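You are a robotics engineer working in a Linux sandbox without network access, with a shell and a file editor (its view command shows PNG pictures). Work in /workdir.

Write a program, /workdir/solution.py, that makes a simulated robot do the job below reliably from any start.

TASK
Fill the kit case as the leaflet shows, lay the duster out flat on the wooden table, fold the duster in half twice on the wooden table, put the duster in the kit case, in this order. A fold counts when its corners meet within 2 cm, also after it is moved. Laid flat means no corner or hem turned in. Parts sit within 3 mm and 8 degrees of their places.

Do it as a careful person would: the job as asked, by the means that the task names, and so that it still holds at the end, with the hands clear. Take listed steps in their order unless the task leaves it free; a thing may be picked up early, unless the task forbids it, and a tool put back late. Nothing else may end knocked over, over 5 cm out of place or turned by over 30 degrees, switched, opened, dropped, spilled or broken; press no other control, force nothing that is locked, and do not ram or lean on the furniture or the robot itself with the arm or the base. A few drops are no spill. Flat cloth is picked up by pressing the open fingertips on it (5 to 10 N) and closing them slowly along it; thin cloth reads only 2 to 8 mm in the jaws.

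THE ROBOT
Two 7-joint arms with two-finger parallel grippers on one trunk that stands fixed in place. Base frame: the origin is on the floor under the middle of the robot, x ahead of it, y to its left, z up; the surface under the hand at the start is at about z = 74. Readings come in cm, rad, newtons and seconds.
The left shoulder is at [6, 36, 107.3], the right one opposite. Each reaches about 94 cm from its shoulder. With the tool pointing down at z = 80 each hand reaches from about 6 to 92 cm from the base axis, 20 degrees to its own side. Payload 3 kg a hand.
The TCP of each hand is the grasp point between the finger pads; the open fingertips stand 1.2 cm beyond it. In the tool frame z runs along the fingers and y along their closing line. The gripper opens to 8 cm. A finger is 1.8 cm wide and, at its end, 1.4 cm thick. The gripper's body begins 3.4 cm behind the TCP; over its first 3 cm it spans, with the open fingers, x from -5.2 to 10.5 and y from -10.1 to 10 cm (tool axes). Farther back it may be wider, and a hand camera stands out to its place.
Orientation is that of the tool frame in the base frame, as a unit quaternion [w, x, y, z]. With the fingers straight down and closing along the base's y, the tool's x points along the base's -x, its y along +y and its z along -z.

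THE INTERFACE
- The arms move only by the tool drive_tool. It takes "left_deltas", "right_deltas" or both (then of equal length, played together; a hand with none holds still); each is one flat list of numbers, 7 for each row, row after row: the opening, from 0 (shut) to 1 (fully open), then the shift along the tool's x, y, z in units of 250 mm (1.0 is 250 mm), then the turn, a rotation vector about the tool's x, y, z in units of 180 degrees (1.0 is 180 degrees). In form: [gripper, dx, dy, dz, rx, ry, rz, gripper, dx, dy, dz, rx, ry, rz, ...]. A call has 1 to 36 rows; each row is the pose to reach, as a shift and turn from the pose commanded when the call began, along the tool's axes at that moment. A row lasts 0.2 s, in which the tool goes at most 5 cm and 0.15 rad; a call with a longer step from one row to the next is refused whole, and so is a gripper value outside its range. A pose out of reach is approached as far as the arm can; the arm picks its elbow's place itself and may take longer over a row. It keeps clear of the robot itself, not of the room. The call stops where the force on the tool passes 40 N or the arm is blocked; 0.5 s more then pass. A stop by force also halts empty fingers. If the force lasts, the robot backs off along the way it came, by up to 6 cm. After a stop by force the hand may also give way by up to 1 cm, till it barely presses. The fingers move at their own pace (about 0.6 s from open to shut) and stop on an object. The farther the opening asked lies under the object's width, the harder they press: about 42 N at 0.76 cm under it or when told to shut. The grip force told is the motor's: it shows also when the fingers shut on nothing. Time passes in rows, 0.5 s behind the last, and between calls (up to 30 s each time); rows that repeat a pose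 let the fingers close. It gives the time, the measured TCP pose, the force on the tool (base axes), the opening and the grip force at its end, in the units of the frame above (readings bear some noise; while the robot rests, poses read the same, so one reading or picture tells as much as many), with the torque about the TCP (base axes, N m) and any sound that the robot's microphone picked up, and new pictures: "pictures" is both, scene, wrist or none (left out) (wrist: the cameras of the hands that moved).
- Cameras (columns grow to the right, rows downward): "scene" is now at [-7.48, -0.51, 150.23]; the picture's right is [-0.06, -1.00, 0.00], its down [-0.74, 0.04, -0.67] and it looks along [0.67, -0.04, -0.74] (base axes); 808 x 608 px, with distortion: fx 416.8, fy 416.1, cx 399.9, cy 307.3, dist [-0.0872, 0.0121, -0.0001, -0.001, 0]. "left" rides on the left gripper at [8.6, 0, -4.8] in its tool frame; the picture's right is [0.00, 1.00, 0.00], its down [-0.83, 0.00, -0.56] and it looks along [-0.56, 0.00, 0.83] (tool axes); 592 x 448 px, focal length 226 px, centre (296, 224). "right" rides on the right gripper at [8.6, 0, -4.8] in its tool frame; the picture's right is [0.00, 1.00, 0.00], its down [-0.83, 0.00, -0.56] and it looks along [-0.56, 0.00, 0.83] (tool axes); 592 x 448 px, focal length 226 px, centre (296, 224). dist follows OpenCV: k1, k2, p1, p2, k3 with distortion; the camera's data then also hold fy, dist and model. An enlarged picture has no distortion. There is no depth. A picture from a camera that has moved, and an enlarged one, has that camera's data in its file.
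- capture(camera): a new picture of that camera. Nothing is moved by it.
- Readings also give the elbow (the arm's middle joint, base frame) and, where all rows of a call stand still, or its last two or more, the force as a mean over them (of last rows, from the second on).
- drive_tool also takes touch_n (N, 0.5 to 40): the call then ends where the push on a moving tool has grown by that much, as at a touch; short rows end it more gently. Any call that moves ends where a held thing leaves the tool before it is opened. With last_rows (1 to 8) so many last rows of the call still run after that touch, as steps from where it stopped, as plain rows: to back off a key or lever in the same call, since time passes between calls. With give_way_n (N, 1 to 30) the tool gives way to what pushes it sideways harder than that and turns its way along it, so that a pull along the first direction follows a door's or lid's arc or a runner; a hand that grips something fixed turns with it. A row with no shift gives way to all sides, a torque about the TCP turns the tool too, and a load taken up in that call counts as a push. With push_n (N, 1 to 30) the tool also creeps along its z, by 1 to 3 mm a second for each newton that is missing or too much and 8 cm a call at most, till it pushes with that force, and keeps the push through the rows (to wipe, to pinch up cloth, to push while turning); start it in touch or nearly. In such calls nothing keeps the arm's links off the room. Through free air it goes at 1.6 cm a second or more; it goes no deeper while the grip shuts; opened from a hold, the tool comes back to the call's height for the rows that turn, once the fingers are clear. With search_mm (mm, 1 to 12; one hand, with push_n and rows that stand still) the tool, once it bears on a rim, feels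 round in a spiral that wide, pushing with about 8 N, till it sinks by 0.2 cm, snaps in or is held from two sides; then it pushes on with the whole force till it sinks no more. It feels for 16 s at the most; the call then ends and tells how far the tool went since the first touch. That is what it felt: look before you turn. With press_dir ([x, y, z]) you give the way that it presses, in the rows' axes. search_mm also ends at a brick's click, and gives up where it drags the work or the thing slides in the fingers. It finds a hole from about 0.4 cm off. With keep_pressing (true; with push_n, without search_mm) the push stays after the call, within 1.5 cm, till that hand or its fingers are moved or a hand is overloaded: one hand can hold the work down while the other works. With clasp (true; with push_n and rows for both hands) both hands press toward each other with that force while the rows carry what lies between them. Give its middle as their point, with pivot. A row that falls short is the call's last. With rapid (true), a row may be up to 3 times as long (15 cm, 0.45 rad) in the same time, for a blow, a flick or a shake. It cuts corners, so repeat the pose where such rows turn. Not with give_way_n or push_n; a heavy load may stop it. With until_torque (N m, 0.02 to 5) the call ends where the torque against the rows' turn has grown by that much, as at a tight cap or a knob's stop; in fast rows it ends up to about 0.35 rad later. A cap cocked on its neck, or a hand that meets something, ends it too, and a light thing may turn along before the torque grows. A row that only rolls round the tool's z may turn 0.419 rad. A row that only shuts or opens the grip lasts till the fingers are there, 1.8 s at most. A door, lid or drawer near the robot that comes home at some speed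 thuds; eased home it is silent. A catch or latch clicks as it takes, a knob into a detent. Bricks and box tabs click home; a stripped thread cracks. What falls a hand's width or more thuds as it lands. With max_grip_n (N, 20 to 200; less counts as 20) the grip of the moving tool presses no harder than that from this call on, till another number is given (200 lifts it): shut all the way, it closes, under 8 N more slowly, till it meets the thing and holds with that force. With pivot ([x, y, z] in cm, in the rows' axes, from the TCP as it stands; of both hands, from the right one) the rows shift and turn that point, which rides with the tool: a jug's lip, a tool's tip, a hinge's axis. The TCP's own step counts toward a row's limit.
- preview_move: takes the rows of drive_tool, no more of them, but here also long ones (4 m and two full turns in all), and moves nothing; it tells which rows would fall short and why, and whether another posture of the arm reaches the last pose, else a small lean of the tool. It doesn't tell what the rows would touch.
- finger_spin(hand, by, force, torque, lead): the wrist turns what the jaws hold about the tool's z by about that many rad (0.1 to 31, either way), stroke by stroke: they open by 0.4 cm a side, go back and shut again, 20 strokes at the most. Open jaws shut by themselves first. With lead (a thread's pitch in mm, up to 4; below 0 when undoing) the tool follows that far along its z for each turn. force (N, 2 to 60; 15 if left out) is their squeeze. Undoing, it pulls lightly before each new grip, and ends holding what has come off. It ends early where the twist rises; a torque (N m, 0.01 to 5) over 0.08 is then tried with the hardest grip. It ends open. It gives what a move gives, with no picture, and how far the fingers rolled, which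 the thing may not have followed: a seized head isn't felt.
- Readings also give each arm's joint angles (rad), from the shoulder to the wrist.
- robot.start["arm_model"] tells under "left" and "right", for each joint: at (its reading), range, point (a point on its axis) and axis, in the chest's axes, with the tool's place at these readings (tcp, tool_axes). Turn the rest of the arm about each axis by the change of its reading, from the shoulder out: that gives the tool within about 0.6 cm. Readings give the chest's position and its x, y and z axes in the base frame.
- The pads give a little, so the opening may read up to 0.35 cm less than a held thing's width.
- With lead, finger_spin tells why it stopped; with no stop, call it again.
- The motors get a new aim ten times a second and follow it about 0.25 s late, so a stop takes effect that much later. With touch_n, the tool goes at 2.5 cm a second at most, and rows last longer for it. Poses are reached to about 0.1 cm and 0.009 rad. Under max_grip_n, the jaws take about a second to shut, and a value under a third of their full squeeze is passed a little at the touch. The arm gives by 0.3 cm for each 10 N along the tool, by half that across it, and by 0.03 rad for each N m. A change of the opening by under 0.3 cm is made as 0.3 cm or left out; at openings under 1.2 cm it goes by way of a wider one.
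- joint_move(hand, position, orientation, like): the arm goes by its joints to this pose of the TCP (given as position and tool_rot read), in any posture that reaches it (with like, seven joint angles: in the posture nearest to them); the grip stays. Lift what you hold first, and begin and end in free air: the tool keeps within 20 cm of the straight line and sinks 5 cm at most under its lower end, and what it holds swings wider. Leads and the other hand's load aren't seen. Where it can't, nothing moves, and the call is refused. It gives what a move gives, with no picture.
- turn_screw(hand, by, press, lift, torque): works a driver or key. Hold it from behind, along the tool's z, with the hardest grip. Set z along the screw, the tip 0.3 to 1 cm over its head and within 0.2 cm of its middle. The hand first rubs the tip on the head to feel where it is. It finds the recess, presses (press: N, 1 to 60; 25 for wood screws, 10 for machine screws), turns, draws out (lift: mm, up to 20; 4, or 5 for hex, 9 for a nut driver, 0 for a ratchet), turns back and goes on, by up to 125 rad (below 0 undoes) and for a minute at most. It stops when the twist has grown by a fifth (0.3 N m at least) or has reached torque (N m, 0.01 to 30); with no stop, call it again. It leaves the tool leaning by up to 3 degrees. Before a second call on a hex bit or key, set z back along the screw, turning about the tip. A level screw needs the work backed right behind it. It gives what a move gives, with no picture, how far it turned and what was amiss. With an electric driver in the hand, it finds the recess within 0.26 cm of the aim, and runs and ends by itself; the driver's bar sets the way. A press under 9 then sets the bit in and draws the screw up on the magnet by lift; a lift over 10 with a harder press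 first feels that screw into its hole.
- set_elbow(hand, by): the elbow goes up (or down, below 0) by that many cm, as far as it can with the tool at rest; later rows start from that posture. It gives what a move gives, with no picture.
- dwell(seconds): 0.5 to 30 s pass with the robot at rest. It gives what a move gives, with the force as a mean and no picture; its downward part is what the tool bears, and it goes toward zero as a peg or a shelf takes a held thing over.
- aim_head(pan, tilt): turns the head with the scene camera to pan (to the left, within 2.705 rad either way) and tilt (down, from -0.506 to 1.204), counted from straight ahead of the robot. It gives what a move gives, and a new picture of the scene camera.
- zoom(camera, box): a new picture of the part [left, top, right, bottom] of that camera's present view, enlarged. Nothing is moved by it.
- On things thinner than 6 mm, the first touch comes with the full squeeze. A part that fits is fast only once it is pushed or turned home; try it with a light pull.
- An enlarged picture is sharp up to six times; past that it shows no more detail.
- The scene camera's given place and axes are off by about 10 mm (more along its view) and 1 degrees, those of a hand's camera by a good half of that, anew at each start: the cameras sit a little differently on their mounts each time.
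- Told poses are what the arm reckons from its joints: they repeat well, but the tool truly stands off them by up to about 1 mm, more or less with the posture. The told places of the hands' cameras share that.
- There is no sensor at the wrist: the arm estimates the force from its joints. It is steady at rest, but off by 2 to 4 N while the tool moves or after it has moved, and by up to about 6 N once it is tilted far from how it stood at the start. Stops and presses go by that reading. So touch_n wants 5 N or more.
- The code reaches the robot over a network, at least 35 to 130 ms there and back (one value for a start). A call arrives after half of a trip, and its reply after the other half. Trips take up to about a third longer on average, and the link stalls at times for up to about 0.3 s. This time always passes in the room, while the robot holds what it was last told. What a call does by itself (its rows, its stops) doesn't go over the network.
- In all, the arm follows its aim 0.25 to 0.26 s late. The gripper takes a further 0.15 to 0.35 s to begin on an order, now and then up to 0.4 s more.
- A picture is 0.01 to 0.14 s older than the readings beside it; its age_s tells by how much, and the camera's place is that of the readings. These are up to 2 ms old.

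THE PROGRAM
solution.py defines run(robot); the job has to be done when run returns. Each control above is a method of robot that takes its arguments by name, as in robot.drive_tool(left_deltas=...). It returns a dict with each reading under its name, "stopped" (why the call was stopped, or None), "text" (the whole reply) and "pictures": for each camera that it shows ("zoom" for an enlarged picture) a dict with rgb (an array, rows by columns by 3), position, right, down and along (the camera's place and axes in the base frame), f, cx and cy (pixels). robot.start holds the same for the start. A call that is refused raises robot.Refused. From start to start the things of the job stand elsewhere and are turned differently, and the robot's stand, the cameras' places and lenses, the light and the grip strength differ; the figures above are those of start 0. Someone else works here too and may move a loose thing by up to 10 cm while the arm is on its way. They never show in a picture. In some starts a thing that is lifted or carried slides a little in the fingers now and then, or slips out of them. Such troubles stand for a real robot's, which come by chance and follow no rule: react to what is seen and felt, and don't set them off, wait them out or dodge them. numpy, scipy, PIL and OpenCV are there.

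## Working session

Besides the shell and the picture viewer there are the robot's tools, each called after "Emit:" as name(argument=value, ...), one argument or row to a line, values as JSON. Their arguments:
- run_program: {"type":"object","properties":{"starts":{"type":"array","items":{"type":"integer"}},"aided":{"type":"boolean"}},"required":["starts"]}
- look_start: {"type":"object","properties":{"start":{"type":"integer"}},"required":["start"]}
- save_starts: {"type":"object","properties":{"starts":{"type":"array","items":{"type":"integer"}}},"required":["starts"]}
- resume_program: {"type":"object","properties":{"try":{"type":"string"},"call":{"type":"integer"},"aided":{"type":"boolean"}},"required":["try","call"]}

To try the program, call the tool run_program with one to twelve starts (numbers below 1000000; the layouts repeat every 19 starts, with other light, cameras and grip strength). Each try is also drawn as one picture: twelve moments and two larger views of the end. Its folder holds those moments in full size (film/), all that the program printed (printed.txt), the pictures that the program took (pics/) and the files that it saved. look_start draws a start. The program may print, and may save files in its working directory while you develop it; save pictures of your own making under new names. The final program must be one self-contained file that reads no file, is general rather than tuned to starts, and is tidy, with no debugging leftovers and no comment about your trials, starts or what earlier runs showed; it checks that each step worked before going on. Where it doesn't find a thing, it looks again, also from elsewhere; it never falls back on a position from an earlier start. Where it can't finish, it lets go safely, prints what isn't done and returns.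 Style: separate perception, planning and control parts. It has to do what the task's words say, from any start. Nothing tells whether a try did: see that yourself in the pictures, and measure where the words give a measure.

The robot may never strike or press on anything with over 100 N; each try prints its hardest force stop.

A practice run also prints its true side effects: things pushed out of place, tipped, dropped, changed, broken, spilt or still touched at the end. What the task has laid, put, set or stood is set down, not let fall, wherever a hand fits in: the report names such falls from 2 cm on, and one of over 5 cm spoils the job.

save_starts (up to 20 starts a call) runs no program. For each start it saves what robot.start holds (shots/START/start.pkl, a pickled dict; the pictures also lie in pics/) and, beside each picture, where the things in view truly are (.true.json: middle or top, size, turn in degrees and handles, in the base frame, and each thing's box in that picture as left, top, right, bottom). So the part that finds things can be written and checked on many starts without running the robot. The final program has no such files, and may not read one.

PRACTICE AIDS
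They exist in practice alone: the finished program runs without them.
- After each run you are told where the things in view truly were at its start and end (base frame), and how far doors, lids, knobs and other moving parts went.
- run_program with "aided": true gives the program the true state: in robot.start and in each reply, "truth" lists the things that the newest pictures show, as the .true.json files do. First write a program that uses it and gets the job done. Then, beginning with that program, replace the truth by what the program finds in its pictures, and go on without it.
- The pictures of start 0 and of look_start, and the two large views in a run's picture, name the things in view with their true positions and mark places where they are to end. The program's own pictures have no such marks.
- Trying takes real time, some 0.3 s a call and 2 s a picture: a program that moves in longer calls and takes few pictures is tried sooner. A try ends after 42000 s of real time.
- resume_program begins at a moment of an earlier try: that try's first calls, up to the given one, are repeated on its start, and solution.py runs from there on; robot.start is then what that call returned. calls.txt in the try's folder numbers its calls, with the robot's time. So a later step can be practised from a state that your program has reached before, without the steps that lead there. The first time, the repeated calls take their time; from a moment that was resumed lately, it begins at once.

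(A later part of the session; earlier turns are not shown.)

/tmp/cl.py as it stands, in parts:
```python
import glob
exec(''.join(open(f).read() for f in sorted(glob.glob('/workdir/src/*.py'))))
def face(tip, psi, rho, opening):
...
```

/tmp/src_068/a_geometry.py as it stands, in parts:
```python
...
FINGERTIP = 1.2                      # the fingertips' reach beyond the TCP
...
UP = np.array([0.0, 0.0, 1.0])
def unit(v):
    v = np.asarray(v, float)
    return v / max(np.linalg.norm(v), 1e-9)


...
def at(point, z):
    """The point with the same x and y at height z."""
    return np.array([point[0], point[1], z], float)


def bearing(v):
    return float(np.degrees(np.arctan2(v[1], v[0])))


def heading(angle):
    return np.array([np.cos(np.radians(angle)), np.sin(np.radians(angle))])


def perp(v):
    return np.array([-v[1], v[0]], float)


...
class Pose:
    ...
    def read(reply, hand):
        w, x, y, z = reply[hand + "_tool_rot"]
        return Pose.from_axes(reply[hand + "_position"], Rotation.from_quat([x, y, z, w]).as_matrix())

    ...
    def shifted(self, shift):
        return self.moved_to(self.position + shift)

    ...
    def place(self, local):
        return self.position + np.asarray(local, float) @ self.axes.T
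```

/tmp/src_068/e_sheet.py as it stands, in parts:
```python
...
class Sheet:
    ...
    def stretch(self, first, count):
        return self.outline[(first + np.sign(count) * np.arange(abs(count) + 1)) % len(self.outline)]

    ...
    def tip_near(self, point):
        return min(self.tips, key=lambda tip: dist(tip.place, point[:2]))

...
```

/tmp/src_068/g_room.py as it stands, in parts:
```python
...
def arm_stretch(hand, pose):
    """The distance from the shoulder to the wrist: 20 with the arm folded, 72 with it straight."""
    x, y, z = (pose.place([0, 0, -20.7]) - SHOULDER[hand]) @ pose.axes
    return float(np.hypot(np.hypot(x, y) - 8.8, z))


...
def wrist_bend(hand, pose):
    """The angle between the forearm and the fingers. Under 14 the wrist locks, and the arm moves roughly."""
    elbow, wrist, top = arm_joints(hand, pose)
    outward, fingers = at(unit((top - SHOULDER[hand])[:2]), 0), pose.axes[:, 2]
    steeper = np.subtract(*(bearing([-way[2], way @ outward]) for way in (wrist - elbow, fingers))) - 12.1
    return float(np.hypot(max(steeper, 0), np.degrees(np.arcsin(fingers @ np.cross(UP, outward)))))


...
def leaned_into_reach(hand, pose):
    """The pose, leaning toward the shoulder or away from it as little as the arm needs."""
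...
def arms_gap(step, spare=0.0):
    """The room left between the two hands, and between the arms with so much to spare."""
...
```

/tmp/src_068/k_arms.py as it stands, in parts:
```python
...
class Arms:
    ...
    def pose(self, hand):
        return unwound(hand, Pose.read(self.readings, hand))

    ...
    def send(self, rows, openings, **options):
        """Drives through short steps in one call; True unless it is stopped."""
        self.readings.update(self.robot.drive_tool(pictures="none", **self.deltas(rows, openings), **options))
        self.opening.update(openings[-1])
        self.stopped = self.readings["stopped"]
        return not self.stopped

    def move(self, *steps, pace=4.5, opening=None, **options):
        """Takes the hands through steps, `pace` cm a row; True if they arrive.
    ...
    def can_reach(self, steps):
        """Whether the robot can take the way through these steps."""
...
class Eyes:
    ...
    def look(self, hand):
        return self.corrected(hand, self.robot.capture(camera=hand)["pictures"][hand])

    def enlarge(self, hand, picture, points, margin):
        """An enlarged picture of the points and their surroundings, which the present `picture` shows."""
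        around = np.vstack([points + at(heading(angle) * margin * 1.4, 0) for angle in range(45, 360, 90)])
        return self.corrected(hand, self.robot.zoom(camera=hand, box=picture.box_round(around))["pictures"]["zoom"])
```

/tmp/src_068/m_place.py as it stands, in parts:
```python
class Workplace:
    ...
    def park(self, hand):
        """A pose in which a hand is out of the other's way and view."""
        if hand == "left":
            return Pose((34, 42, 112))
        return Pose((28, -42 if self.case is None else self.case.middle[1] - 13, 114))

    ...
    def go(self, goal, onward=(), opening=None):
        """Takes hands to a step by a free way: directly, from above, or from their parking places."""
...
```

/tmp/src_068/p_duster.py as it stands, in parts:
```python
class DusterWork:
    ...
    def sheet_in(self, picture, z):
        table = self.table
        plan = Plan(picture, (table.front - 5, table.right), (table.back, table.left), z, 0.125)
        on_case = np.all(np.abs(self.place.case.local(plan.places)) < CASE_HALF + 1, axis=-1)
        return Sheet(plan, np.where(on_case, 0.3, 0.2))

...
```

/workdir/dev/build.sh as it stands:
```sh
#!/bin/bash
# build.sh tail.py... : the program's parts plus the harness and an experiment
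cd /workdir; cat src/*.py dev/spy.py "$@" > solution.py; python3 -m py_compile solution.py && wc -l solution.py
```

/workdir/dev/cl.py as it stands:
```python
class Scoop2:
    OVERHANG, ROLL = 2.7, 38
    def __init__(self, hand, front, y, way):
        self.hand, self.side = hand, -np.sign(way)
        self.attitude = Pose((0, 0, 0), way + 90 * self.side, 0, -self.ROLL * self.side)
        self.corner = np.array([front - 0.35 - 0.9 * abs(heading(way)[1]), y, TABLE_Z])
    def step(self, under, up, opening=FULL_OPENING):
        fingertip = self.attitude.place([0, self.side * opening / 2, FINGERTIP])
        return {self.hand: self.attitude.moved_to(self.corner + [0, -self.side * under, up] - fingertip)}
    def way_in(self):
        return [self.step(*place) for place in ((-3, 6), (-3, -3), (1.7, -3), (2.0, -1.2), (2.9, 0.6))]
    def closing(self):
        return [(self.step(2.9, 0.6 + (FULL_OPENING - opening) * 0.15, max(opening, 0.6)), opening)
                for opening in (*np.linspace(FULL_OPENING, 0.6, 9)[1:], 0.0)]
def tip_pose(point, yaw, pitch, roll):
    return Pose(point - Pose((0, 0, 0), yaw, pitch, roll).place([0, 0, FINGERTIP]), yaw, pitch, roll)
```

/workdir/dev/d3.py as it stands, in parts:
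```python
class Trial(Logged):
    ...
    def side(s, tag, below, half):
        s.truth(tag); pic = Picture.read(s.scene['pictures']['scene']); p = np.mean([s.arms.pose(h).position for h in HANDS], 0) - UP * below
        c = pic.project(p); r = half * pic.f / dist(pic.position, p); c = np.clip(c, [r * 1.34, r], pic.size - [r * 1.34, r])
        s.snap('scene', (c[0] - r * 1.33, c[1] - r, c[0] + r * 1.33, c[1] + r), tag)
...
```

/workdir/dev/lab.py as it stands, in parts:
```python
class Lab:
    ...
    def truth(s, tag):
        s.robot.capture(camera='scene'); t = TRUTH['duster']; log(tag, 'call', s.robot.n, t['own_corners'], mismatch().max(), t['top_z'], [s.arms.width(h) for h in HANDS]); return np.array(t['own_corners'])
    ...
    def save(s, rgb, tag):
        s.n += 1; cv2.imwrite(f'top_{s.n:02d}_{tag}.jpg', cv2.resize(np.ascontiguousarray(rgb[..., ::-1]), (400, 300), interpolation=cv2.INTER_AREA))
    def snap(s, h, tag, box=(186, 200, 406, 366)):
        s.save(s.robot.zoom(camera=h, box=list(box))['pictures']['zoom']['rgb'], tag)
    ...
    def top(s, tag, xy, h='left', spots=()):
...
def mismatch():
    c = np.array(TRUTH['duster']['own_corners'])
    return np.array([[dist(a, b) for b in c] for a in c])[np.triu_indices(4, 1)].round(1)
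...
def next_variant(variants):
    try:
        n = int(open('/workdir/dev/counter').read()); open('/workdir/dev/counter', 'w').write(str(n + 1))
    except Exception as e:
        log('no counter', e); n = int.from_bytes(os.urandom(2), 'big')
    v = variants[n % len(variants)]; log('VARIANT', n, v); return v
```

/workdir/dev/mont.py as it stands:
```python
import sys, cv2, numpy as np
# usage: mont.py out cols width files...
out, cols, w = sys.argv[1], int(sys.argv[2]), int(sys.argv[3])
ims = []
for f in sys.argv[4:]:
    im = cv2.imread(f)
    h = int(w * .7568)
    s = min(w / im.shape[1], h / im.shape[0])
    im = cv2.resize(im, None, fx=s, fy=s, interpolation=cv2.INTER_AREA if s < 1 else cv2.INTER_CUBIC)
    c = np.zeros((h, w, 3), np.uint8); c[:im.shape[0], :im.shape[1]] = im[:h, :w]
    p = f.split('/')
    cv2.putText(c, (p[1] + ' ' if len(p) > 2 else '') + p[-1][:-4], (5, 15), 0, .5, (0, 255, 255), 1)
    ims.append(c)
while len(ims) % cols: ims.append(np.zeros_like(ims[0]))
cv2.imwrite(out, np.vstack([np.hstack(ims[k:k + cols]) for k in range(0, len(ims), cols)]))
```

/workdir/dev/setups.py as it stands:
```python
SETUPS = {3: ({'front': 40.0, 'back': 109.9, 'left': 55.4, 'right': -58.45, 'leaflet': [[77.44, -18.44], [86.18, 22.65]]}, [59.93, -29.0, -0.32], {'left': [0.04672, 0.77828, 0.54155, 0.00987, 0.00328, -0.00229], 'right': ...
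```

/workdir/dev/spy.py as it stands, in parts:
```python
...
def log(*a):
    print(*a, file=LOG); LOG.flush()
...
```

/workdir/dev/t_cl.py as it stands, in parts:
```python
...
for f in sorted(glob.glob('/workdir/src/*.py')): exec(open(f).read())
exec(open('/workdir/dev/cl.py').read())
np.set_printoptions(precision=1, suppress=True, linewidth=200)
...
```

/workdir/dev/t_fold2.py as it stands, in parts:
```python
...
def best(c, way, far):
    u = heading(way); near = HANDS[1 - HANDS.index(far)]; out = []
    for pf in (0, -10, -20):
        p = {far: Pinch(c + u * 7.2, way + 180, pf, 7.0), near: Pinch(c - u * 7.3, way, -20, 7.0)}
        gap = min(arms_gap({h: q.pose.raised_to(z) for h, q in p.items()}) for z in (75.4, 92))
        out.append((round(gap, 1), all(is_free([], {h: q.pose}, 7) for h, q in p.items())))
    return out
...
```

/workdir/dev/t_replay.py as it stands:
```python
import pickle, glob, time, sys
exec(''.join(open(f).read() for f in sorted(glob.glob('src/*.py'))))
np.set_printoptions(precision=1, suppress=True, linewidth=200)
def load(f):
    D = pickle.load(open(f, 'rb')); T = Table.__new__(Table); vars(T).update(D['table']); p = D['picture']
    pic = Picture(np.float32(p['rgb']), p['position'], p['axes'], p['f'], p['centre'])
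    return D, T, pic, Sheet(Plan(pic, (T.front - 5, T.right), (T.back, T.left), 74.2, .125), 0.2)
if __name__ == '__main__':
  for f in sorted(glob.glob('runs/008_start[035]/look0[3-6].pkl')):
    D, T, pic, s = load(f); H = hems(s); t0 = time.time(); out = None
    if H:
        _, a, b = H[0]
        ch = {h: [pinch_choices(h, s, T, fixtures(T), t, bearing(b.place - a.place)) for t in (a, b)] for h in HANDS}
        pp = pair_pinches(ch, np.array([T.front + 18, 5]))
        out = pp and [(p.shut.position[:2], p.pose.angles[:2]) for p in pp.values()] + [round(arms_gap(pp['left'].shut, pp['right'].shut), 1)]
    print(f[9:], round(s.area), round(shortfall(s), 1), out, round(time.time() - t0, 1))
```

View /workdir/v/a.png

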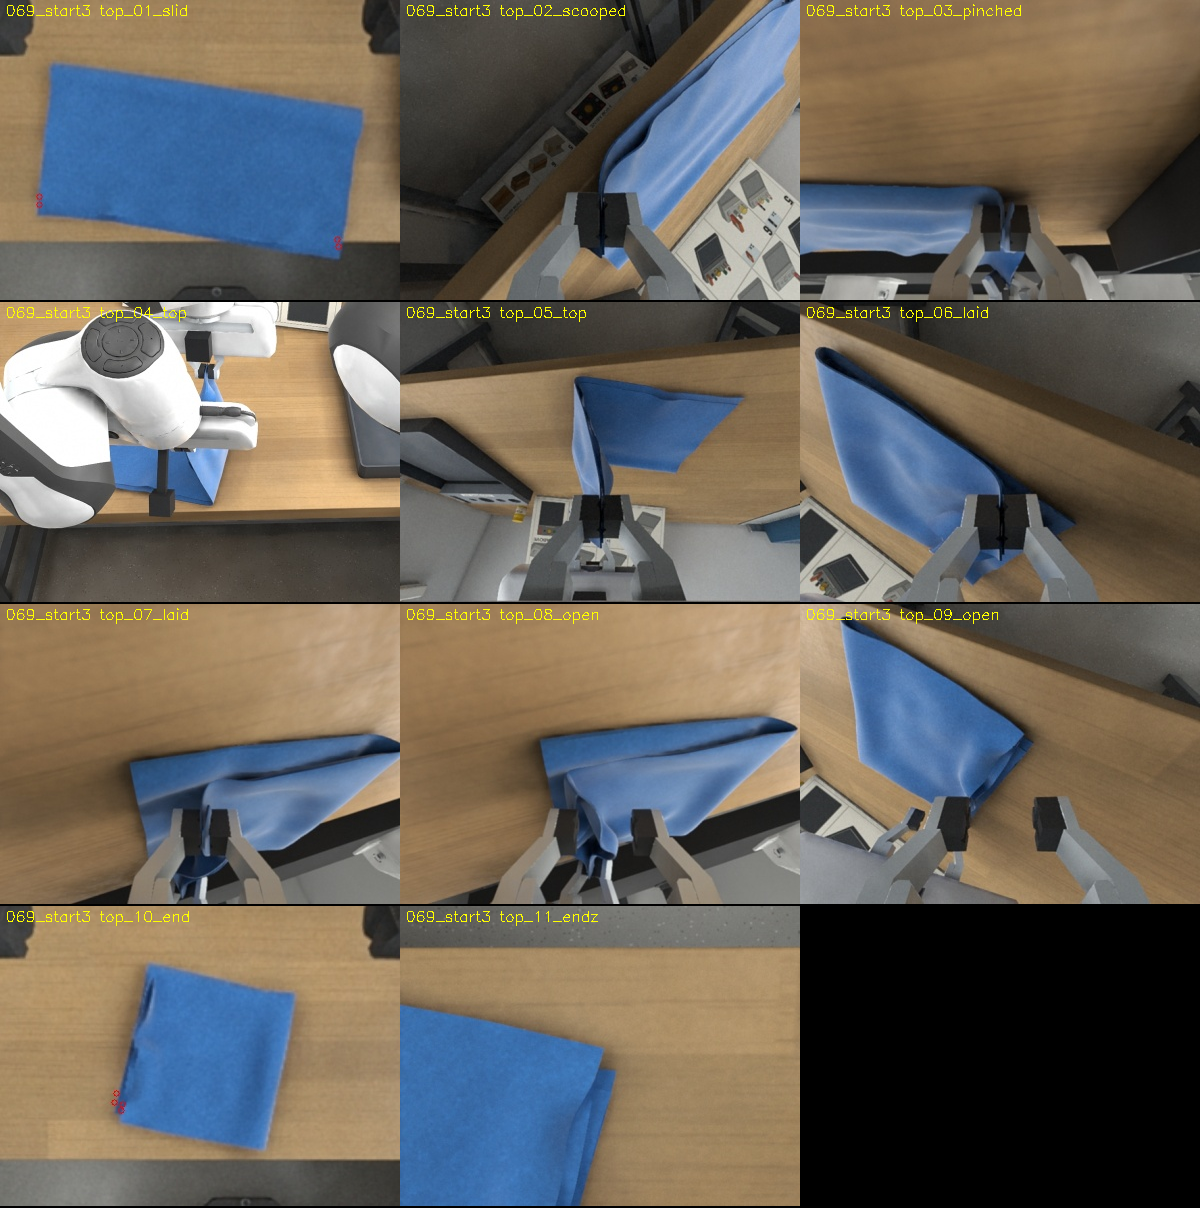

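```bash
cd /workdir; cat dev/t_f1.py | cut -c1-250; python3 dev/t_f1.py 2>&1 | tail -45 | cut -c1-200
```

```text
exec(open('dev/t_replay.py').read().split("if __name__")[0])
ims=[]
for run in sys.argv[1:]:
  for f in sorted(glob.glob(f'runs/{run}_*/look*.pkl')):
    D=pickle.load(open(f,'rb'))
    if D['tag']!='fold1': continue
    D,T,pic,s=load(f); c=np.array(D['truth']['own_corners']); d=np.linalg.norm(c[:,None]-c[None],axis=2)+np.eye(4)*99; m=d.min(1).max()
    print(f[5:-4].replace('start','').replace('look',''),'mis',round(m,1),'sides',s.sides(),'area',round(s.area),'blunt',round(s.bluntness(),1),'ok' if s.middle_line() else 'NO')
    if m>1.3:
        p=Plan(pic,s.middle-[12,19],s.middle+[12,19],74.4,.08); im=np.uint8(np.clip(p.rgb[::-1,::-1,::-1]*1.3,0,255)).copy()
        for q in c: cv2.circle(im,(int(im.shape[1]-1-(q[1]-p.low[1])/p.cell),int(im.shape[0]-1-(q[0]-p.low[0])/p.cell)),4,(0,0,255),1)
        cv2.putText(im,f"{f[5:-4]} {m:.1f}",(3,14),0,.5,(255,255,255),1); ims.append(im[:300,:475])
while len(ims)%4: ims.append(ims[0]*0)
cv2.imwrite('v/a.png',np.vstack([np.hstack(ims[k:k+4]) for k in range(0,len(ims),4)]))
Traceback (most recent call last):
  File "/workdir/dev/t_f1.py", line 14, in <module>
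    cv2.imwrite('v/a.png',np.vstack([np.hstack(ims[k:k+4]) for k in range(0,len(ims),4)]))
                          ~~~~~~~~~^^^^^^^^^^^^^^^^^^^^^^^^^^^^^^^^^^^^^^^^^^^^^^^^^^^^^^
ValueError: need at least one array to concatenate
```

```bash
cd /workdir && cat > dev/t_f1b.py <<'EOF'
import sys, glob, pickle, numpy as np, re
np.set_printoptions(precision=1, suppress=True, linewidth=200)
for run in sys.argv[1:]:
  for d in sorted(glob.glob(f'runs/{run}_*')):
    fs = sorted(glob.glob(d + '/look*.pkl')); prev = None
    for f in fs:
        D = pickle.load(open(f, 'rb'))
        if D['tag'] == 'fold1' and prev is not None:
            p = np.array(prev['truth']['own_corners']); c = np.array(D['truth']['own_corners']); m = p.mean(0)
            FR, FL, NL, NR = sorted(range(4), key=lambda k: (np.degrees(np.arctan2(p[k, 1] - m[1], p[k, 0] - m[0])) + 90) % 360)
            yaw = np.degrees(np.arctan2(*(p[FL] + p[FR] - p[NL] - p[NR])[[1, 0]]))
            sides = [np.linalg.norm(p[a] - p[b]) for a, b in ((FL, NL), (FR, NR), (NL, NR), (FL, FR))]
            skew = np.linalg.norm(p[FL] - p[NR]) - np.linalg.norm(p[FR] - p[NL])
            print(f[5:-4].replace('start', '').replace('look', ''), 'F', round(D['table']['front']), prev['tag'][:6], 'yaw %3.0f' % yaw, 'sides', np.array(sides), 'skew %.1f' % skew, '| N-F left', c[NL] - c[FL], 'right', c[NR] - c[FR], 'dz', round(c[:, 2].max() - 74, 1))
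        prev = D
EOF
python3 dev/t_f1b.py 065 066 067 068
```

```text
065_0/05 F 35 away yaw   5 sides [32.9 32.9 33.5 32.5] skew 0.2 | N-F left [ 1.  -0.1  0.1] right [ 0.8 -0.1  0.5] dz 0.6
065_10/14 F 35 smooth yaw   3 sides [33.7 33.3 33.  33.5] skew 0.4 | N-F left [ 0.8 -0.9  0.2] right [1.  0.2 0.5] dz 1.2
065_3/07 F 40 smooth yaw  -2 sides [33.4 33.7 33.8 32.2] skew -1.1 | N-F left [ 3.6  2.2 -0.2] right [0.5 1.9 0.6] dz 0.8
065_3/11 F 40 smooth yaw  -0 sides [33.3 33.4 32.1 33.7] skew 0.9 | N-F left [ 0.2 -0.4  0.9] right [-1.5 -0.1 -0.2] dz 1.0
065_5/07 F 30 smooth yaw   4 sides [33.2 31.8 33.6 31.6] skew 2.3 | N-F left [ 0.9 -0.4  0.5] right [-0.3 -1.3  0.7] dz 1.7
065_7/06 F 45 smooth yaw  -7 sides [33.3 33.5 33.4 33.2] skew 0.5 | N-F left [1.9 0.6 0. ] right [0.5 1.  0.2] dz 0.3
065_8/06 F 30 smooth yaw  -3 sides [33.4 33.5 33.7 33.1] skew 0.4 | N-F left [ 1.4  0.5 -0.6] right [1.  0.9 0.1] dz 0.8
065_9/12 F 40 smooth yaw  -0 sides [33.6 33.4 33.4 33.3] skew -0.6 | N-F left [0.4 0.4 0. ] right [0.9 0.7 0.1] dz 0.4
066_11/08 F 35 smooth yaw  -0 sides [33.3 33.3 33.6 33.7] skew 0.6 | N-F left [ 1.2 -0.4  0.8] right [0.6 0.  0.3] dz 0.9
066_12/10 F 30 smooth yaw   1 sides [33.3 33.5 33.4 33.4] skew 0.4 | N-F left [ 0.5 -1.1  0.6] right [ 1.2 -0.3  0.6] dz 0.7
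066_12/16 F 30 smooth yaw  -0 sides [33.6 33.4 33.5 32.3] skew -0.9 | N-F left [4.5 2.3 0. ] right [0.4 2.7 0.3] dz 0.4
066_13/08 F 30 smooth yaw  -6 sides [33.4 33.5 33.2 32.9] skew -0.7 | N-F left [0.9 0.1 0.1] right [0.8 0.6 1.2] dz 1.7
066_13/18 F 30 smooth yaw  -2 sides [33.3 33.2 33.3 31.6] skew -0.6 | N-F left [ 0.7 -0.1  0.2] right [0.7 0.4 0.2] dz 0.6
066_15/08 F 25 smooth yaw  -2 sides [33.6 33.5 32.9 33.2] skew -1.1 | N-F left [0.  0.4 0.2] right [0. 1. 0.] dz 0.5
066_17/11 F 25 smooth yaw   5 sides [32.9 32.6 33.3 31.2] skew 1.3 | N-F left [ 1.4 -0.4 -0.3] right [1.8 0.2 2.2] dz 2.3
066_2/15 F 30 smooth yaw  -1 sides [33.4 33.2 33.4 33.1] skew 0.6 | N-F left [1.3 0.2 0. ] right [-2.8 -5.1 -1.1] dz 1.7
066_3/08 F 40 smooth yaw  -1 sides [33.5 31.7 33.2 33.7] skew -0.6 | N-F left [1.  0.  0.1] right [1.  0.4 1.2] dz 1.3
066_4/08 F 30 smooth yaw  -2 sides [33.6 32.8 32.9 33.1] skew -0.4 | N-F left [0.6 0.2 0.1] right [0.6 0.7 0.3] dz 0.6
066_5/06 F 30 smooth yaw   1 sides [33.3 33.6 33.7 33.6] skew 0.1 | N-F left [ 0.9 -0.2  0.3] right [0.9 0.1 0. ] dz 0.4
066_5/12 F 30 smooth yaw  -1 sides [33.4 33.2 33.6 33.4] skew -0.9 | N-F left [1.1 0.4 0.6] right [1.  0.6 0.1] dz 0.7
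066_6/10 F 40 smooth yaw  -2 sides [33.7 33.5 33.6 33.3] skew -0.8 | N-F left [0.6 0.2 0.5] right [0.5 0.5 0.2] dz 1.3
067_1/19 F 35 smooth yaw   8 sides [33.4 33.1 33.5 32.7] skew 0.7 | N-F left [ 0.7  0.2 -0.1] right [-0.2  0.1  0.1] dz 0.5
067_10/14 F 35 smooth yaw   0 sides [33.3 33.6 33.2 33.4] skew -0.5 | N-F left [ 0.4 -0.3  0.2] right [0.3 0.8 0.4] dz 0.5
067_2/21 F 30 smooth yaw   5 sides [32.8 33.  33.4 33. ] skew -1.6 | N-F left [0.7 0.5 0.3] right [0.  0.9 0.2] dz 0.7
067_3/19 F 40 smooth yaw  -0 sides [33.1 33.3 32.9 32.6] skew 0.8 | N-F left [ 0.6 -0.8  0.6] right [ 1.1 -0.3  0.6] dz 0.7
067_5/07 F 30 smooth yaw   1 sides [33.4 33.1 33.5 33.2] skew 0.1 | N-F left [1.6 0.6 0.5] right [1.  0.5 0.6] dz 0.7
067_6/13 F 40 smooth yaw  -5 sides [32.9 33.5 33.6 33.5] skew -0.5 | N-F left [ 0.7 -0.4  0. ] right [2.4 0.2 0.2] dz 0.5
067_7/06 F 45 smooth yaw   1 sides [32.9 33.3 32.8 33.6] skew 0.6 | N-F left [ 1.2 -1.1  1.3] right [1.2 0.  0.7] dz 1.4
067_8/15 F 30 smooth yaw  -3 sides [33.6 33.4 33.3 33.4] skew -0.5 | N-F left [0.3 0.1 0. ] right [0.9 0.6 0.3] dz 0.4
067_8/23 F 30 smooth yaw   7 sides [33.7 33.3 33.5 32.5] skew 0.3 | N-F left [0.8 0.1 0.2] right [0.6 0.  0.2] dz 0.4
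068_1/06 F 35 smooth yaw  -2 sides [32.8 33.3 33.1 33.5] skew 0.8 | N-F left [ 1.3 -0.7  0.8] right [ 0.7 -0.1  0.1] dz 1.3
068_12/16 F 30 smooth yaw   6 sides [33.8 33.2 33.7 33.6] skew 0.6 | N-F left [ 1.1 -1.1  0.2] right [ 0.8 -0.8  0.8] dz 0.9
068_15/18 F 25 smooth yaw  -1 sides [33.  33.2 32.8 33.1] skew 1.6 | N-F left [ 0.6 -0.6  0.7] right [ 0.7 -0.4  0.1] dz 1.4
068_2/13 F 30 smooth yaw  -3 sides [32.4 33.5 33.2 33.2] skew 0.3 | N-F left [ 0.  -1.4  0.7] right [ 1.5 -0.9  0.7] dz 0.8
068_2/28 F 30 smooth yaw  -2 sides [33.1 33.2 33.4 33.1] skew 1.1 | N-F left [ 1.6 -0.7  0.2] right [1.  0.  0.7] dz 1.3
068_5/13 F 30 smooth yaw  -1 sides [33.3 33.1 33.3 33.4] skew 0.1 | N-F left [1.2 0.2 0. ] right [0.8 0.6 1.4] dz 1.5
068_5/25 F 30 smooth yaw  -0 sides [32.1 32.5 33.1 33.2] skew -0.2 | N-F left [ 2.3  0.7 -0.3] right [-0.8  1.4  0.4] dz 0.5
068_6/17 F 40 smooth yaw  -5 sides [33.  33.5 33.7 33.1] skew 0.1 | N-F left [ 0.6 -0.2 -0.1] right [0.8 0.2 0.2] dz 1.0
068_7/21 F 45 smooth yaw   1 sides [32.8 32.7 33.  31.8] skew -0.1 | N-F left [0.9 0.2 0.1] right [1.  0.2 0.2] dz 1.0
068_8/09 F 30 smooth yaw  -2 sides [33.4 33.4 33.1 33.5] skew -0.4 | N-F left [-0.9 -0.6  0. ] right [ 1.2 -0.4  0. ] dz 0.1
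068_8/16 F 30 smooth yaw   3 sides [33.4 33.  33.1 33.2] skew 1.1 | N-F left [ 1.1 -1.1  0.2] right [ 0.9 -0.8 -0.5] dz 1.0
068_9/18 F 40 smooth yaw   3 sides [33.5 33.1 33.1 33.6] skew 0.2 | N-F left [ 1.  -0.6  0.6] right [0.6 0.3 1.1] dz 1.4
```

```bash
cd /workdir && sed -n '119,123p;136,168p' runs/069_start3/calls.txt | cut -c1-110; grep -E "^   #" runs/069_start3/log.txt | sed -n '12,30p' | cut -c1-250
```

```text
119 214.1 s capture
120 214.4 s zoom
121 214.5 s capture
122 214.6 s capture
123 214.7 s preview_move
136 230.5 s drive_tool
137 230.6 s capture
138 230.9 s zoom
139 231.2 s preview_move
140 232.4 s drive_tool
141 232.4 s capture
142 232.6 s preview_move
143 233.9 s drive_tool
144 234.0 s preview_move
145 236.6 s drive_tool
146 236.7 s preview_move
147 240.8 s drive_tool
148 244.0 s drive_tool
149 247.1 s drive_tool
150 247.2 s capture
151 247.3 s zoom
152 247.4 s preview_move
153 253.0 s drive_tool
154 254.6 s drive_tool
155 255.5 s drive_tool
156 256.5 s drive_tool
157 259.7 s drive_tool
158 261.1 s drive_tool
159 261.1 s capture
160 261.2 s zoom
161 264.6 s drive_tool
162 264.7 s capture
163 264.8 s capture
164 264.9 s zoom
165 264.9 s zoom
166 268.4 s drive_tool
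167 268.5 s capture
168 268.8 s zoom
   #27 t=240.8 r18 {'touch_n': 10} l [ 40.08 -11.8   74.45] a=[-32   0  38] F=[ 3 -1  0] w=8.0 e=1 
   #28 t=244.0 r13  l [40.16 -5.87 78.05] a=[-32   0  38] F=[2 0 1] w=8.0 e=0 
   #29 t=247.1 r9  l [38.63 -8.35 76.91] a=[-32   0  38] F=[2 0 0] w=0.23 e=1 
   #33 t=253.0 r25  r [ 53.6  -10.77 104.06] a=[172 -16   0] F=[1 2 1] w=5.0 e=2 
   #34 t=254.6 r5  r [ 53.44 -10.86  84.02] a=[171 -16   0] F=[0 0 2] w=5.0 e=7 
   #35 t=255.5 r2  r [ 53.52 -10.75  78.66] a=[172 -16   0] F=[0 0 2] w=5.0 e=8 
   #36 t=256.5 r2  r [ 53.56 -10.74  76.14] a=[171 -16   0] F=[0 2 2] w=5.0 e=8 
   #37 t=259.7 r11 {'push_n': 9.0, 'press_dir': [0.2781043368849761, 0.00015402787904604184, 0.9605508597056064], 'max_grip_n': 30} r [ 53.62 -10.78  75.6 ] a=[171 -16   0] F=[-1 -3 11] w=0.64 e=8 
   #38 t=261.1 r1 {'max_grip_n': 200} r [ 53.48 -10.82  75.84] a=[171 -16   0] F=[2 1 0] w=0.48 e=8 
   #41 t=264.6 r14  l [41.57  6.8  87.94] a=[ -6 -20  -4] F=[ 2 -1  0] w=0.23 e=1 | r [55.56  4.01 87.32] a=[171 -13   3] F=[1 0 0] w=0.48 e=6 
   #46 t=268.4 r14  l [44.12 19.02 76.82] a=[ 13   0 -25] F=[ 1 -1  3] w=0.24 e=13 | r [57.14 16.17 76.86] a=[171 -10  15] F=[1 1 2] w=0.48 e=2 
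   #50 t=270.3 r6  r [57.15 16.87 76.99] a=[171 -10  15] F=[0 1 0] w=0.96 e=0  right hand out of reach, approached as far as the arm can: row 2 (row 2: the arm is stretched; short by 0.9 cm and 0.0 rad)
   #51 t=271.3 r5  r [57.12 17.12 78.22] a=[172 -10  15] F=[0 0 0] w=2.96 e=0  right hand out of reach, approached as far as the arm can: row 2 (row 2: the arm is stretched; short by 0.9 cm and 0.0 rad)
   #54 t=273.2 r6  l [44.76 22.42 77.68] a=[ 13   0 -25] F=[ 1 -1  0] w=3.01 e=16 
   #55 t=274.6 r5  l [44.82 23.43 81.02] a=[ 13   0 -25] F=[ 0 -1 -1] w=3.01 e=18  left hand out of reach, approached as far as the arm can: row 4 (row 4: the arm would meet the other arm; short by 0.7 cm and 0.0 rad)
   #58 t=276.9 set_elbow left 14 
   #59 t=278.7 r3  l [44.83 23.5  88.06] a=[ 13   0 -25] F=[ 0 -1  2] w=3.01 e=15 | r [57.09 17.14 87.94] a=[172  -5   8] F=[ 0  0 -1] w=2.96 e=4 
   #61 t=280.1 set_elbow left 11 
   #62 t=285.7 r25  l [ 48.2   13.57 106.  ] a=[ 0 25  0] F=[ 0  0 -1] w=7.97 e=-3 | r [ 39.96 -34.94 108.01] a=[0 0 0] F=[2 2 1] w=8.0 e=-15 
```

```bash
cd /workdir && cat >> dev/cl.py <<'EOF'
def apex(sheet, near):
    index = sheet.tip_near(near).index
    sides = [sheet.stretch(index + 5 * way, 24 * way) for way in (-1, 1)]
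    normals = [perp(unit(side[-8:].mean(0) - side[:8].mean(0))) for side in sides]
    return np.linalg.solve(normals, [side.mean(0) @ normal for side, normal in zip(sides, normals)])
def carry_steps(a0, b0, a1, b1, slant, table):
    out = []
    for s, up, roll in table:
        pitch = -20 * min(s / 0.2, 1, (1 - s) / 0.4)
        out.append({'left': leaned_into_reach('left', tip_pose(a0 + (a1 - a0) * s + UP * up, slant * min(s * 2, 1) - roll * 0.85, pitch, roll)),
                    'right': leaned_into_reach('right', tip_pose(b0 + (b1 - b0) * s + UP * up, 180 + slant, -16 + 16 * s * s, 0))})
    return out
EOF
cat > dev/c26.py <<'EOF'
SETUP = SETUPS[3]
def experiment(lab, arms):
    work = lab.work; P = lab.planner; F = lab.place.table.front; near, far = 'left', 'right'; arms.opening = dict(left=0.0, right=0.0)
    lab.place.eyes.gains = {}
    how = next_variant(['low', 'early', 'high'])
    order = [1, 0, 3, 2]
    def rel(tag):
        c = lab.truth(tag)[order]; log('   REL', tag, c[0], (c - c[0])[1:].round(1).tolist(), mismatch().max()); return c
    K, D = np.array([43.4, 22.2]), np.array([59.5, 20.5]); v = unit(D - K); u = perp(v); slant = bearing(v)
    a0, b0 = arms.pose(near).place([0, 0, FINGERTIP]), arms.pose(far).place([0, 0, FINGERTIP])
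    ends = lambda K, D, u, v: (at(K - u * 2.95 + v * 0.67, 75.7), at(D - u * 4.6 - v * 1.9, 75.7))
    arms.move(*carry_steps(a0, b0, *ends(K, D, u, v), slant, ((0.06, 3.5, 30), (0.2, 8, 20), (0.38, 11, 8), (0.48, 11.3, 0))), pace=1.6); c = rel('TOP')
    pic = lab.place.eyes.look(near); pic = lab.place.eyes.enlarge(near, pic, np.array([at(K, 74), at(D, 74), at(K - u * 7, 74), at(D - u * 7, 74)]), 3.0)
    lab.save(np.uint8(np.clip(pic.rgb, 0, 255)), 'aim'); sheet = work.sheet_in(pic, 74.3); K, D = apex(sheet, K), apex(sheet, D); log('SEEN', K, D, 'true', c[:2])
    v = unit(D - K); u = perp(v); slant = bearing(v)
    table = ((0.72, 7.5, -15), (0.88, 3, -22), (0.97, 0.6, -25), (1, 0, -25))
    if how == 'high': table = ((0.62, 9.5, -10), (0.75, 6, -18), (0.88, 2.4, -23), (0.96, 0.3, -25), (1, 0, -25))
    steps = carry_steps(a0, b0, *ends(K, D, u, v), slant, table)
    log('GAPS', [round(arms_gap(s)) for s in steps], [[round(wrist_bend(h, p)) for h, p in s.items()] for s in steps], [round(arm_stretch(far, s[far])) for s in steps])
    def over(h, length, rise, opening):
        now = arms.pose(h); shares = np.linspace(0, 1, 3 + int(length))[1:]
        arms.send([{h: leaned_into_reach(h, now.shifted(at(u * length * s, rise * s)))} for s in shares], [{h: opening * min(1, s * length / 3)} for s in shares])
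        arms.move({h: leaned_into_reach(h, arms.pose(h).shifted(at(u * 0.5, 5)))}, pace=1.2); rel('OPEN ' + h); lab.snap(h, 'open', (60, 60, 532, 414))
    if how == 'early':
        arms.move(*steps[:2], pace=1.4); rel('DOWN'); over(far, 7, -2, 3.0)
        arms.move(*({near: s[near]} for s in steps[2:]), pace=1.4); rel('LAID'); lab.snap(near, 'laid', (60, 60, 532, 414))
    else:
        arms.move(*steps[:-2], pace=1.4); rel('DOWN'); arms.move(*steps[-2:], pace=1.0); rel('LAID'); lab.snap(near, 'laid', (60, 60, 532, 414))
        over(far, 6.5, 0.0, 3.0)
    lab.place.go({far: lab.place.park(far)})
    over(near, 3.5, 1.2, 3.0)
    lab.top('end', (K + D) / 2 - u * 8, 'left', spots=[K])
EOF
echo 0 > dev/counter; dev/build.sh dev/setups.py dev/cl.py dev/lab.py dev/c26.py
```

```text
2638 solution.py
```

Emit:
resume_program(
  try="069_start3",
  call=160,
  aided=true,
)

```text
start 3: the program ran to its end; ended at 295 s after 28 calls; force stops 0; side effects: none; picture: runs/070_start3/film.png
truly, at the start (base frame, cm): contact fluid bottle middle [63.5, -51.5, 78.3], turned -150.0 degrees; swab tube middle [58.4, -43.5, 78.3], turned -45.0 degrees; polish tin middle [91.9, -31.8, 76.8], turned -74.0 degrees; dust brush middle [57.1, -49.9, 77.8], turned -62.0 degrees; cleaning cartridge middle [48.5, -53.0, 77.3], turned 149.0 degrees; duster middle [61.0, 26.1, 76.1], its own corners [[58.7, 19.7, 74.1], [49.6, 27.2, 74.1], [65.3, 23.2, 79.4], [67.6, 18.2, 74.1]], 22% lying open; wooden table top [75.0, -1.5, 74.0], turned 90.0 degrees; kit case top [55.7, -29.0, 74.4], turned 90.0 degrees; kit case middle [60.0, -29.0, 76.0], turned -90.0 degrees
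truly, at the end (base frame, cm): contact fluid bottle middle [63.5, -51.5, 78.3], turned -150.0 degrees; swab tube middle [58.4, -43.5, 78.3], turned -45.0 degrees; polish tin middle [91.9, -31.8, 76.8], turned -74.0 degrees; dust brush middle [57.1, -49.9, 77.8], turned -62.0 degrees; cleaning cartridge middle [48.5, -53.0, 77.3], turned 149.0 degrees; duster middle [51.9, 12.9, 74.5], its own corners [[45.2, 21.9, 74.3], [44.3, 21.9, 74.2], [45.6, 21.3, 75.0], [45.9, 21.2, 74.6]], 26% lying open; wooden table top [75.0, -1.5, 74.0], turned 90.0 degrees; kit case top [55.7, -29.0, 74.4], turned 90.0 degrees; kit case middle [60.0, -29.0, 76.0], turned -90.0 degrees
```

```bash
cd /workdir && cat > dev/rel.sh <<'EOF'
#!/bin/bash
# REL lines and montage of the newest n runs: rel.sh n cols width
cd /workdir; ds=$(ls -d runs/* | tail -${1:-1}); for d in $ds; do echo $d; grep -vE "^   #| call [0-9]+ \[\[" $d/log.txt | cut -c1-200; grep -E "STOP|short" $d/log.txt | cut -c1-260 | head -5; done; python3 dev/mont.py v/a.png ${2:-6} ${3:-260} $(for d in $ds; do ls $d/top_*.jpg; done)
EOF
chmod +x dev/rel.sh; dev/rel.sh 1 3 400
```

```text
runs/070_start3
VARIANT 0 low
   REL TOP [44.5 21.2 74.4] [[0.9, -0.1, 0.0], [-2.1, -16.1, 14.8], [-2.6, -16.1, 15.1]] 22.3
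SEEN [44.98 21.28] [61.75 18.47] true [[44.5 21.2 74.4]
 [45.4 21.1 74.4]]
GAPS [3, 4, 3, 3] [[17, 52], [16, 48], [22, 47], [23, 46]] [60, 63, 65, 65]
   REL DOWN [44.5 21.2 74.4] [[0.9, -0.1, 0.0], [-1.2, -14.0, 13.3], [-1.7, -14.0, 13.7]] 19.7
   REL LAID [44.6 21.9 74.2] [[1.0, -0.1, 0.5], [2.0, -2.6, 2.9], [1.6, -2.6, 3.4]] 4.6
   REL OPEN right [44.4 21.8 74.2] [[0.9, -0.1, 0.7], [2.2, -2.5, 2.9], [1.8, -2.5, 3.4]] 4.6
   REL OPEN left [44.3 21.9 74.2] [[0.9, 0.0, 0.1], [1.6, -0.7, 0.4], [1.3, -0.6, 0.8]] 1.8
TOP end [[45.2, 21.9, 74.3], [44.3, 21.9, 74.2], [45.6, 21.3, 75.0], [45.9, 21.2, 74.6]] [0.9 1.  1.  1.6 1.8 0.5] 76.9
   #5 t=268.6 r11  l [41.63  7.21 86.88] a=[ -4 -13  -1] F=[ 2 -1  0] w=0.23 e=0 | r [56.46  4.65 85.8 ] a=[172 -10   0] F=[0 0 2] w=0.47 e=-18  left hand out of reach, approached as far as the arm can: row 3 (row 3: the arm would meet the other arm; short by 
   #11 t=277.9 r8  r [60.1  19.85 76.93] a=[170   2  -4] F=[-1  1  2] w=2.99 e=-9  right hand out of reach, approached as far as the arm can: row 8 (row 8: the arm would meet the other arm; short by 0.8 cm and 0.035 rad)
```

View /workdir/v/a.png

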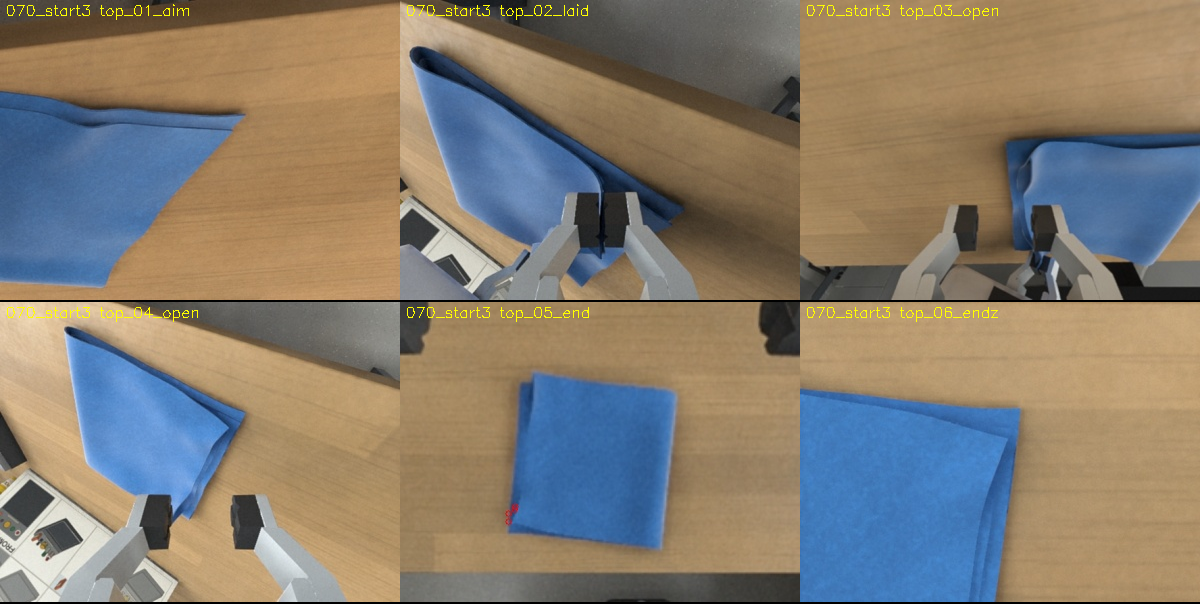

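```bash
cd /workdir && cat > dev/t_cl2.py <<'EOF'
import glob
for f in sorted(glob.glob('/workdir/src/*.py')): exec(open(f).read())
exec(open('/workdir/dev/cl.py').read())
np.set_printoptions(precision=1, suppress=True, linewidth=200)
sl = -11; v = heading(sl); u = perp(v)
for near, far in (('left', 'right'), ('right', 'left')):
  print('near', near)
  for F, yc in ((25, 6), (30, 4), (35, 3), (40, 2), (45, 0)):
    C = np.array([F - 3, yc - 16.3]); out = []
    for s, up, roll in ((0.06, 3.5, 30), (0.2, 8, 15), (0.38, 11, 0), (0.5, 11.3, -8), (0.72, 7.5, -18), (0.88, 3, -23), (1, 0, -25)):
        a, b = at(C + u * (2.9 + 27.4 * s) + v * 1, 75.7 + up), at(C + u * (2.2 + 26.5 * s) + v * 14.9, 75.7 + up); best = []
        for p, dr, q, r in itertools.product((0, -10, -20, -28) if s < .95 else (0, -8, 8), (0, -8, 8, -16) if s < .95 else (0, 6), (0, -8, -16, -24), (0, 10, -10, 20, -20)):
            st = {near: tip_pose(a, sl - roll * .85, p, roll + dr), far: tip_pose(b, 180 + sl, q, r)}
            g = arms_gap(st); bend = min(wrist_bend(h, x) for h, x in st.items()); sr = [arm_stretch(h, x) for h, x in st.items()]
            best.append((max(7 - g, 0) + max(16 - bend, 0) / 2 + max(max(sr) - 69, 0) * 2 + max(24 - min(sr), 0) + (abs(p) + abs(dr) + abs(q) + abs(r)) / 60, (p, dr, q, r), round(g), round(bend), round(max(sr))))
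        out.append(min(best)[1:])
    print(' ', F, ' '.join(f'{a}{g},{b},{s}'.replace(' ', '') for a, g, b, s in out))
EOF
python3 dev/t_cl2.py
```

```text
near left
  25 (-20,0,-8,0)7,23,40 (-28,0,-8,0)7,31,37 (-28,0,-8,0)7,25,41 (-10,8,-24,0)7,19,47 (0,-8,-24,0)7,20,52 (-28,-16,0,0)8,14,51 (-8,0,-16,0)7,16,57
  30 (-20,0,-8,0)7,26,42 (-28,0,-8,0)7,33,40 (-28,0,-8,0)7,23,43 (-28,0,-8,0)7,19,46 (0,-8,-24,0)7,20,54 (0,0,-24,0)6,18,58 (0,0,-24,0)7,21,61
  35 (-20,0,-8,0)7,29,45 (-28,0,-8,0)7,31,44 (-28,0,-8,0)7,21,47 (-28,0,-8,0)7,16,49 (0,-16,-24,0)7,29,58 (0,-8,-24,0)7,27,61 (-8,0,-16,0)7,17,62
  40 (-10,8,-16,0)7,44,52 (-28,0,-8,0)7,30,47 (-28,0,-8,0)7,19,51 (-28,8,-8,0)7,21,53 (0,-16,-24,0)7,29,61 (0,-8,-24,0)7,27,65 (-8,0,-16,0)7,18,65
  45 (-28,0,-8,0)8,37,50 (-28,0,-16,0)7,30,54 (-28,0,-8,0)7,18,54 (-28,8,-16,0)8,20,58 (0,-16,-24,0)7,29,65 (0,-8,-24,0)7,27,68 (-8,0,-16,0)7,17,68
near right
  25 (-28,-16,-8,0)7,31,49 (-28,0,-8,0)7,30,46 (-28,0,-16,0)8,35,46 (-28,0,-16,0)7,43,44 (-28,0,-16,0)8,44,46 (-28,0,-8,0)7,26,52 (-8,0,-24,0)6,44,59
  30 (-20,-16,-16,0)7,22,56 (-28,0,-8,0)7,28,51 (-28,0,-16,0)7,32,51 (-28,0,-24,0)7,40,52 (-28,-8,-16,0)8,49,49 (-28,0,-8,0)7,31,52 (-8,0,-24,0)6,49,59
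  35 (-28,0,-8,0)8,27,58 (-28,0,-8,0)7,25,55 (-28,8,-16,0)8,24,55 (-28,8,-16,10)7,28,52 (-28,-16,-16,0)8,53,52 (-28,-8,-8,0)7,36,55 (-8,0,-24,0)4,55,59
  40 (-28,0,-8,0)7,22,62 (-28,0,-16,0)8,22,62 (-28,8,-24,0)7,21,63 (-28,8,-16,20)7,26,55 (-28,-16,-24,0)7,67,59 (-28,-8,-16,0)8,52,56 (-8,0,-24,-10)3,59,61
  45 (0,8,-24,20)7,18,68 (-28,0,-24,10)7,19,68 (-28,8,-16,10)7,19,63 (-28,8,-24,20)7,24,63 (-28,8,-24,20)4,32,62 (-28,-16,-16,10)7,57,60 (-8,0,-24,-10)1,59,64
```

```bash
cd /workdir && cat >> dev/cl.py <<'EOF'
def carry_steps(a0, b0, a1, b1, slant, table):
    return [{'left': tip_pose(a0 + (a1 - a0) * s + UP * up, slant * min(s * 2, 1) - roll * 0.85, pitch, roll),
             'right': tip_pose(b0 + (b1 - b0) * s + UP * up, 180 + slant, -lean, 0)} for s, up, pitch, roll, lean in table]
def rising(H): return ((0.06, 3.5, -14, 30, 18), (0.2, 8, -20, 18, 22), (0.38, H - 0.5, -14, 8, 26), (0.5, H, -8, 2, 27))
def falling(H): return ((0.6, H - 1.7, -2, -5, 27), (0.73, 7.8, 2, -14, 27), (0.88, 3.4, 2, -23, 24), (0.97, 0.8, 0, -25, 20), (1, 0, 0, -25, 19))
EOF
cat > dev/c26.py <<'EOF'
SETUP = SETUPS[3]
def experiment(lab, arms):
    work = lab.work; P = lab.planner; F = lab.place.table.front; near, far = 'left', 'right'; arms.opening = dict(left=0.0, right=0.0)
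    H, long = next_variant([(13, 0.0), (12.2, 0.6)])
    order = [1, 0, 3, 2]
    def rel(tag):
        c = lab.truth(tag)[order]; log('   REL', tag, c[0], (c - c[0])[1:].round(1).tolist(), mismatch().max()); return c
    K, D = np.array([43.4, 22.2]), np.array([59.5, 20.5]); v = unit(D - K); u = perp(v); slant = bearing(v)
    a0, b0 = arms.pose(near).place([0, 0, FINGERTIP]), arms.pose(far).place([0, 0, FINGERTIP])
    ends = lambda K, D, u, v: (at(K - u * (3.05 - long) + v * (0.36 - 0.5), 75.7), at(D - u * (4.4 - long) - v * 2.4, 75.9))
    arms.move(*carry_steps(a0, b0, *ends(K, D, u, v), slant, rising(H)), pace=1.6); c = rel('TOP')
    pic = lab.place.eyes.look(near); pic = lab.place.eyes.enlarge(near, pic, np.array([at(K, 74), at(D, 74), at(K - u * 7, 74), at(D - u * 7, 74)]), 3.0)
    lab.save(np.uint8(np.clip(pic.rgb, 0, 255)), 'aim'); sheet = work.sheet_in(pic, 74.3); log('SEEN', apex(sheet, K), sheet.tip_near(K).place, 'true', c[0], c[1]); K, D = sheet.tip_near(K).place, apex(sheet, D)
    v = unit(D - K); u = perp(v); slant = bearing(v)
    steps = carry_steps(a0, b0, *ends(K, D, u, v), slant, falling(H))
    log('GAPS', [round(arms_gap(s)) for s in steps], [[round(wrist_bend(h, p)) for h, p in s.items()] for s in steps], [round(arm_stretch(far, s[far])) for s in steps], arms.can_reach(steps))
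    def over(h, length, rise, opening, roll):
        now = arms.pose(h); tip = now.place([0, 0, FINGERTIP]); shares = np.linspace(0, 1, 3 + int(length))[1:]
        P = lambda s, up=0: tip_pose(tip + at(u * length * s, rise * s + up), *now.angles + [0, 0, roll * s])
        arms.send([{h: P(s)} for s in shares], [{h: opening * min(1, s * length / 3)} for s in shares])
        arms.move({h: P(1, 5)}, pace=1.2); rel('OPEN ' + h); lab.snap(h, 'open', (60, 60, 532, 414))
    arms.move(*steps[:-2], pace=1.4); rel('DOWN'); arms.move(*steps[-2:], pace=1.0); rel('LAID'); lab.snap(near, 'laid', (60, 60, 532, 414))
    over(far, 6.0, 0.5, 3.0, -15)
    lab.place.go({far: lab.place.park(far)})
    over(near, 3.5, 1.2, 3.0, 0)
    lab.top('end', (K + D) / 2 - u * 8, 'left', spots=[K])
EOF
echo 0 > dev/counter; dev/build.sh dev/setups.py dev/cl.py dev/lab.py dev/c26.py
```

```text
2637 solution.py
```

Emit:
resume_program(
  try="069_start3",
  call=160,
  aided=true,
)

```text
start 3: the program ran to its end; ended at 291 s after 27 calls; force stops 0; side effects: none; picture: runs/071_start3/film.png
truly, at the start (base frame, cm): contact fluid bottle middle [63.5, -51.5, 78.3], turned -150.0 degrees; swab tube middle [58.4, -43.5, 78.3], turned -45.0 degrees; polish tin middle [91.9, -31.8, 76.8], turned -74.0 degrees; dust brush middle [57.1, -49.9, 77.8], turned -62.0 degrees; cleaning cartridge middle [48.5, -53.0, 77.3], turned 149.0 degrees; duster middle [61.0, 26.1, 76.1], its own corners [[58.7, 19.7, 74.1], [49.6, 27.2, 74.1], [65.3, 23.2, 79.4], [67.6, 18.2, 74.1]], 22% lying open; wooden table top [75.0, -1.5, 74.0], turned 90.0 degrees; kit case top [55.7, -29.0, 74.4], turned 90.0 degrees; kit case middle [60.0, -29.0, 76.0], turned -90.0 degrees
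truly, at the end (base frame, cm): contact fluid bottle middle [63.5, -51.5, 78.3], turned -150.0 degrees; swab tube middle [58.4, -43.5, 78.3], turned -45.0 degrees; polish tin middle [91.9, -31.8, 76.8], turned -74.0 degrees; dust brush middle [57.1, -49.9, 77.8], turned -62.0 degrees; cleaning cartridge middle [48.5, -53.0, 77.3], turned 149.0 degrees; duster middle [51.3, 12.1, 74.4], its own corners [[45.1, 21.0, 74.3], [44.1, 21.1, 74.1], [44.4, 20.6, 75.3], [44.9, 20.9, 74.5]], 27% lying open; wooden table top [75.0, -1.5, 74.0], turned 90.0 degrees; kit case top [55.7, -29.0, 74.4], turned 90.0 degrees; kit case middle [60.0, -29.0, 76.0], turned -90.0 degrees
```

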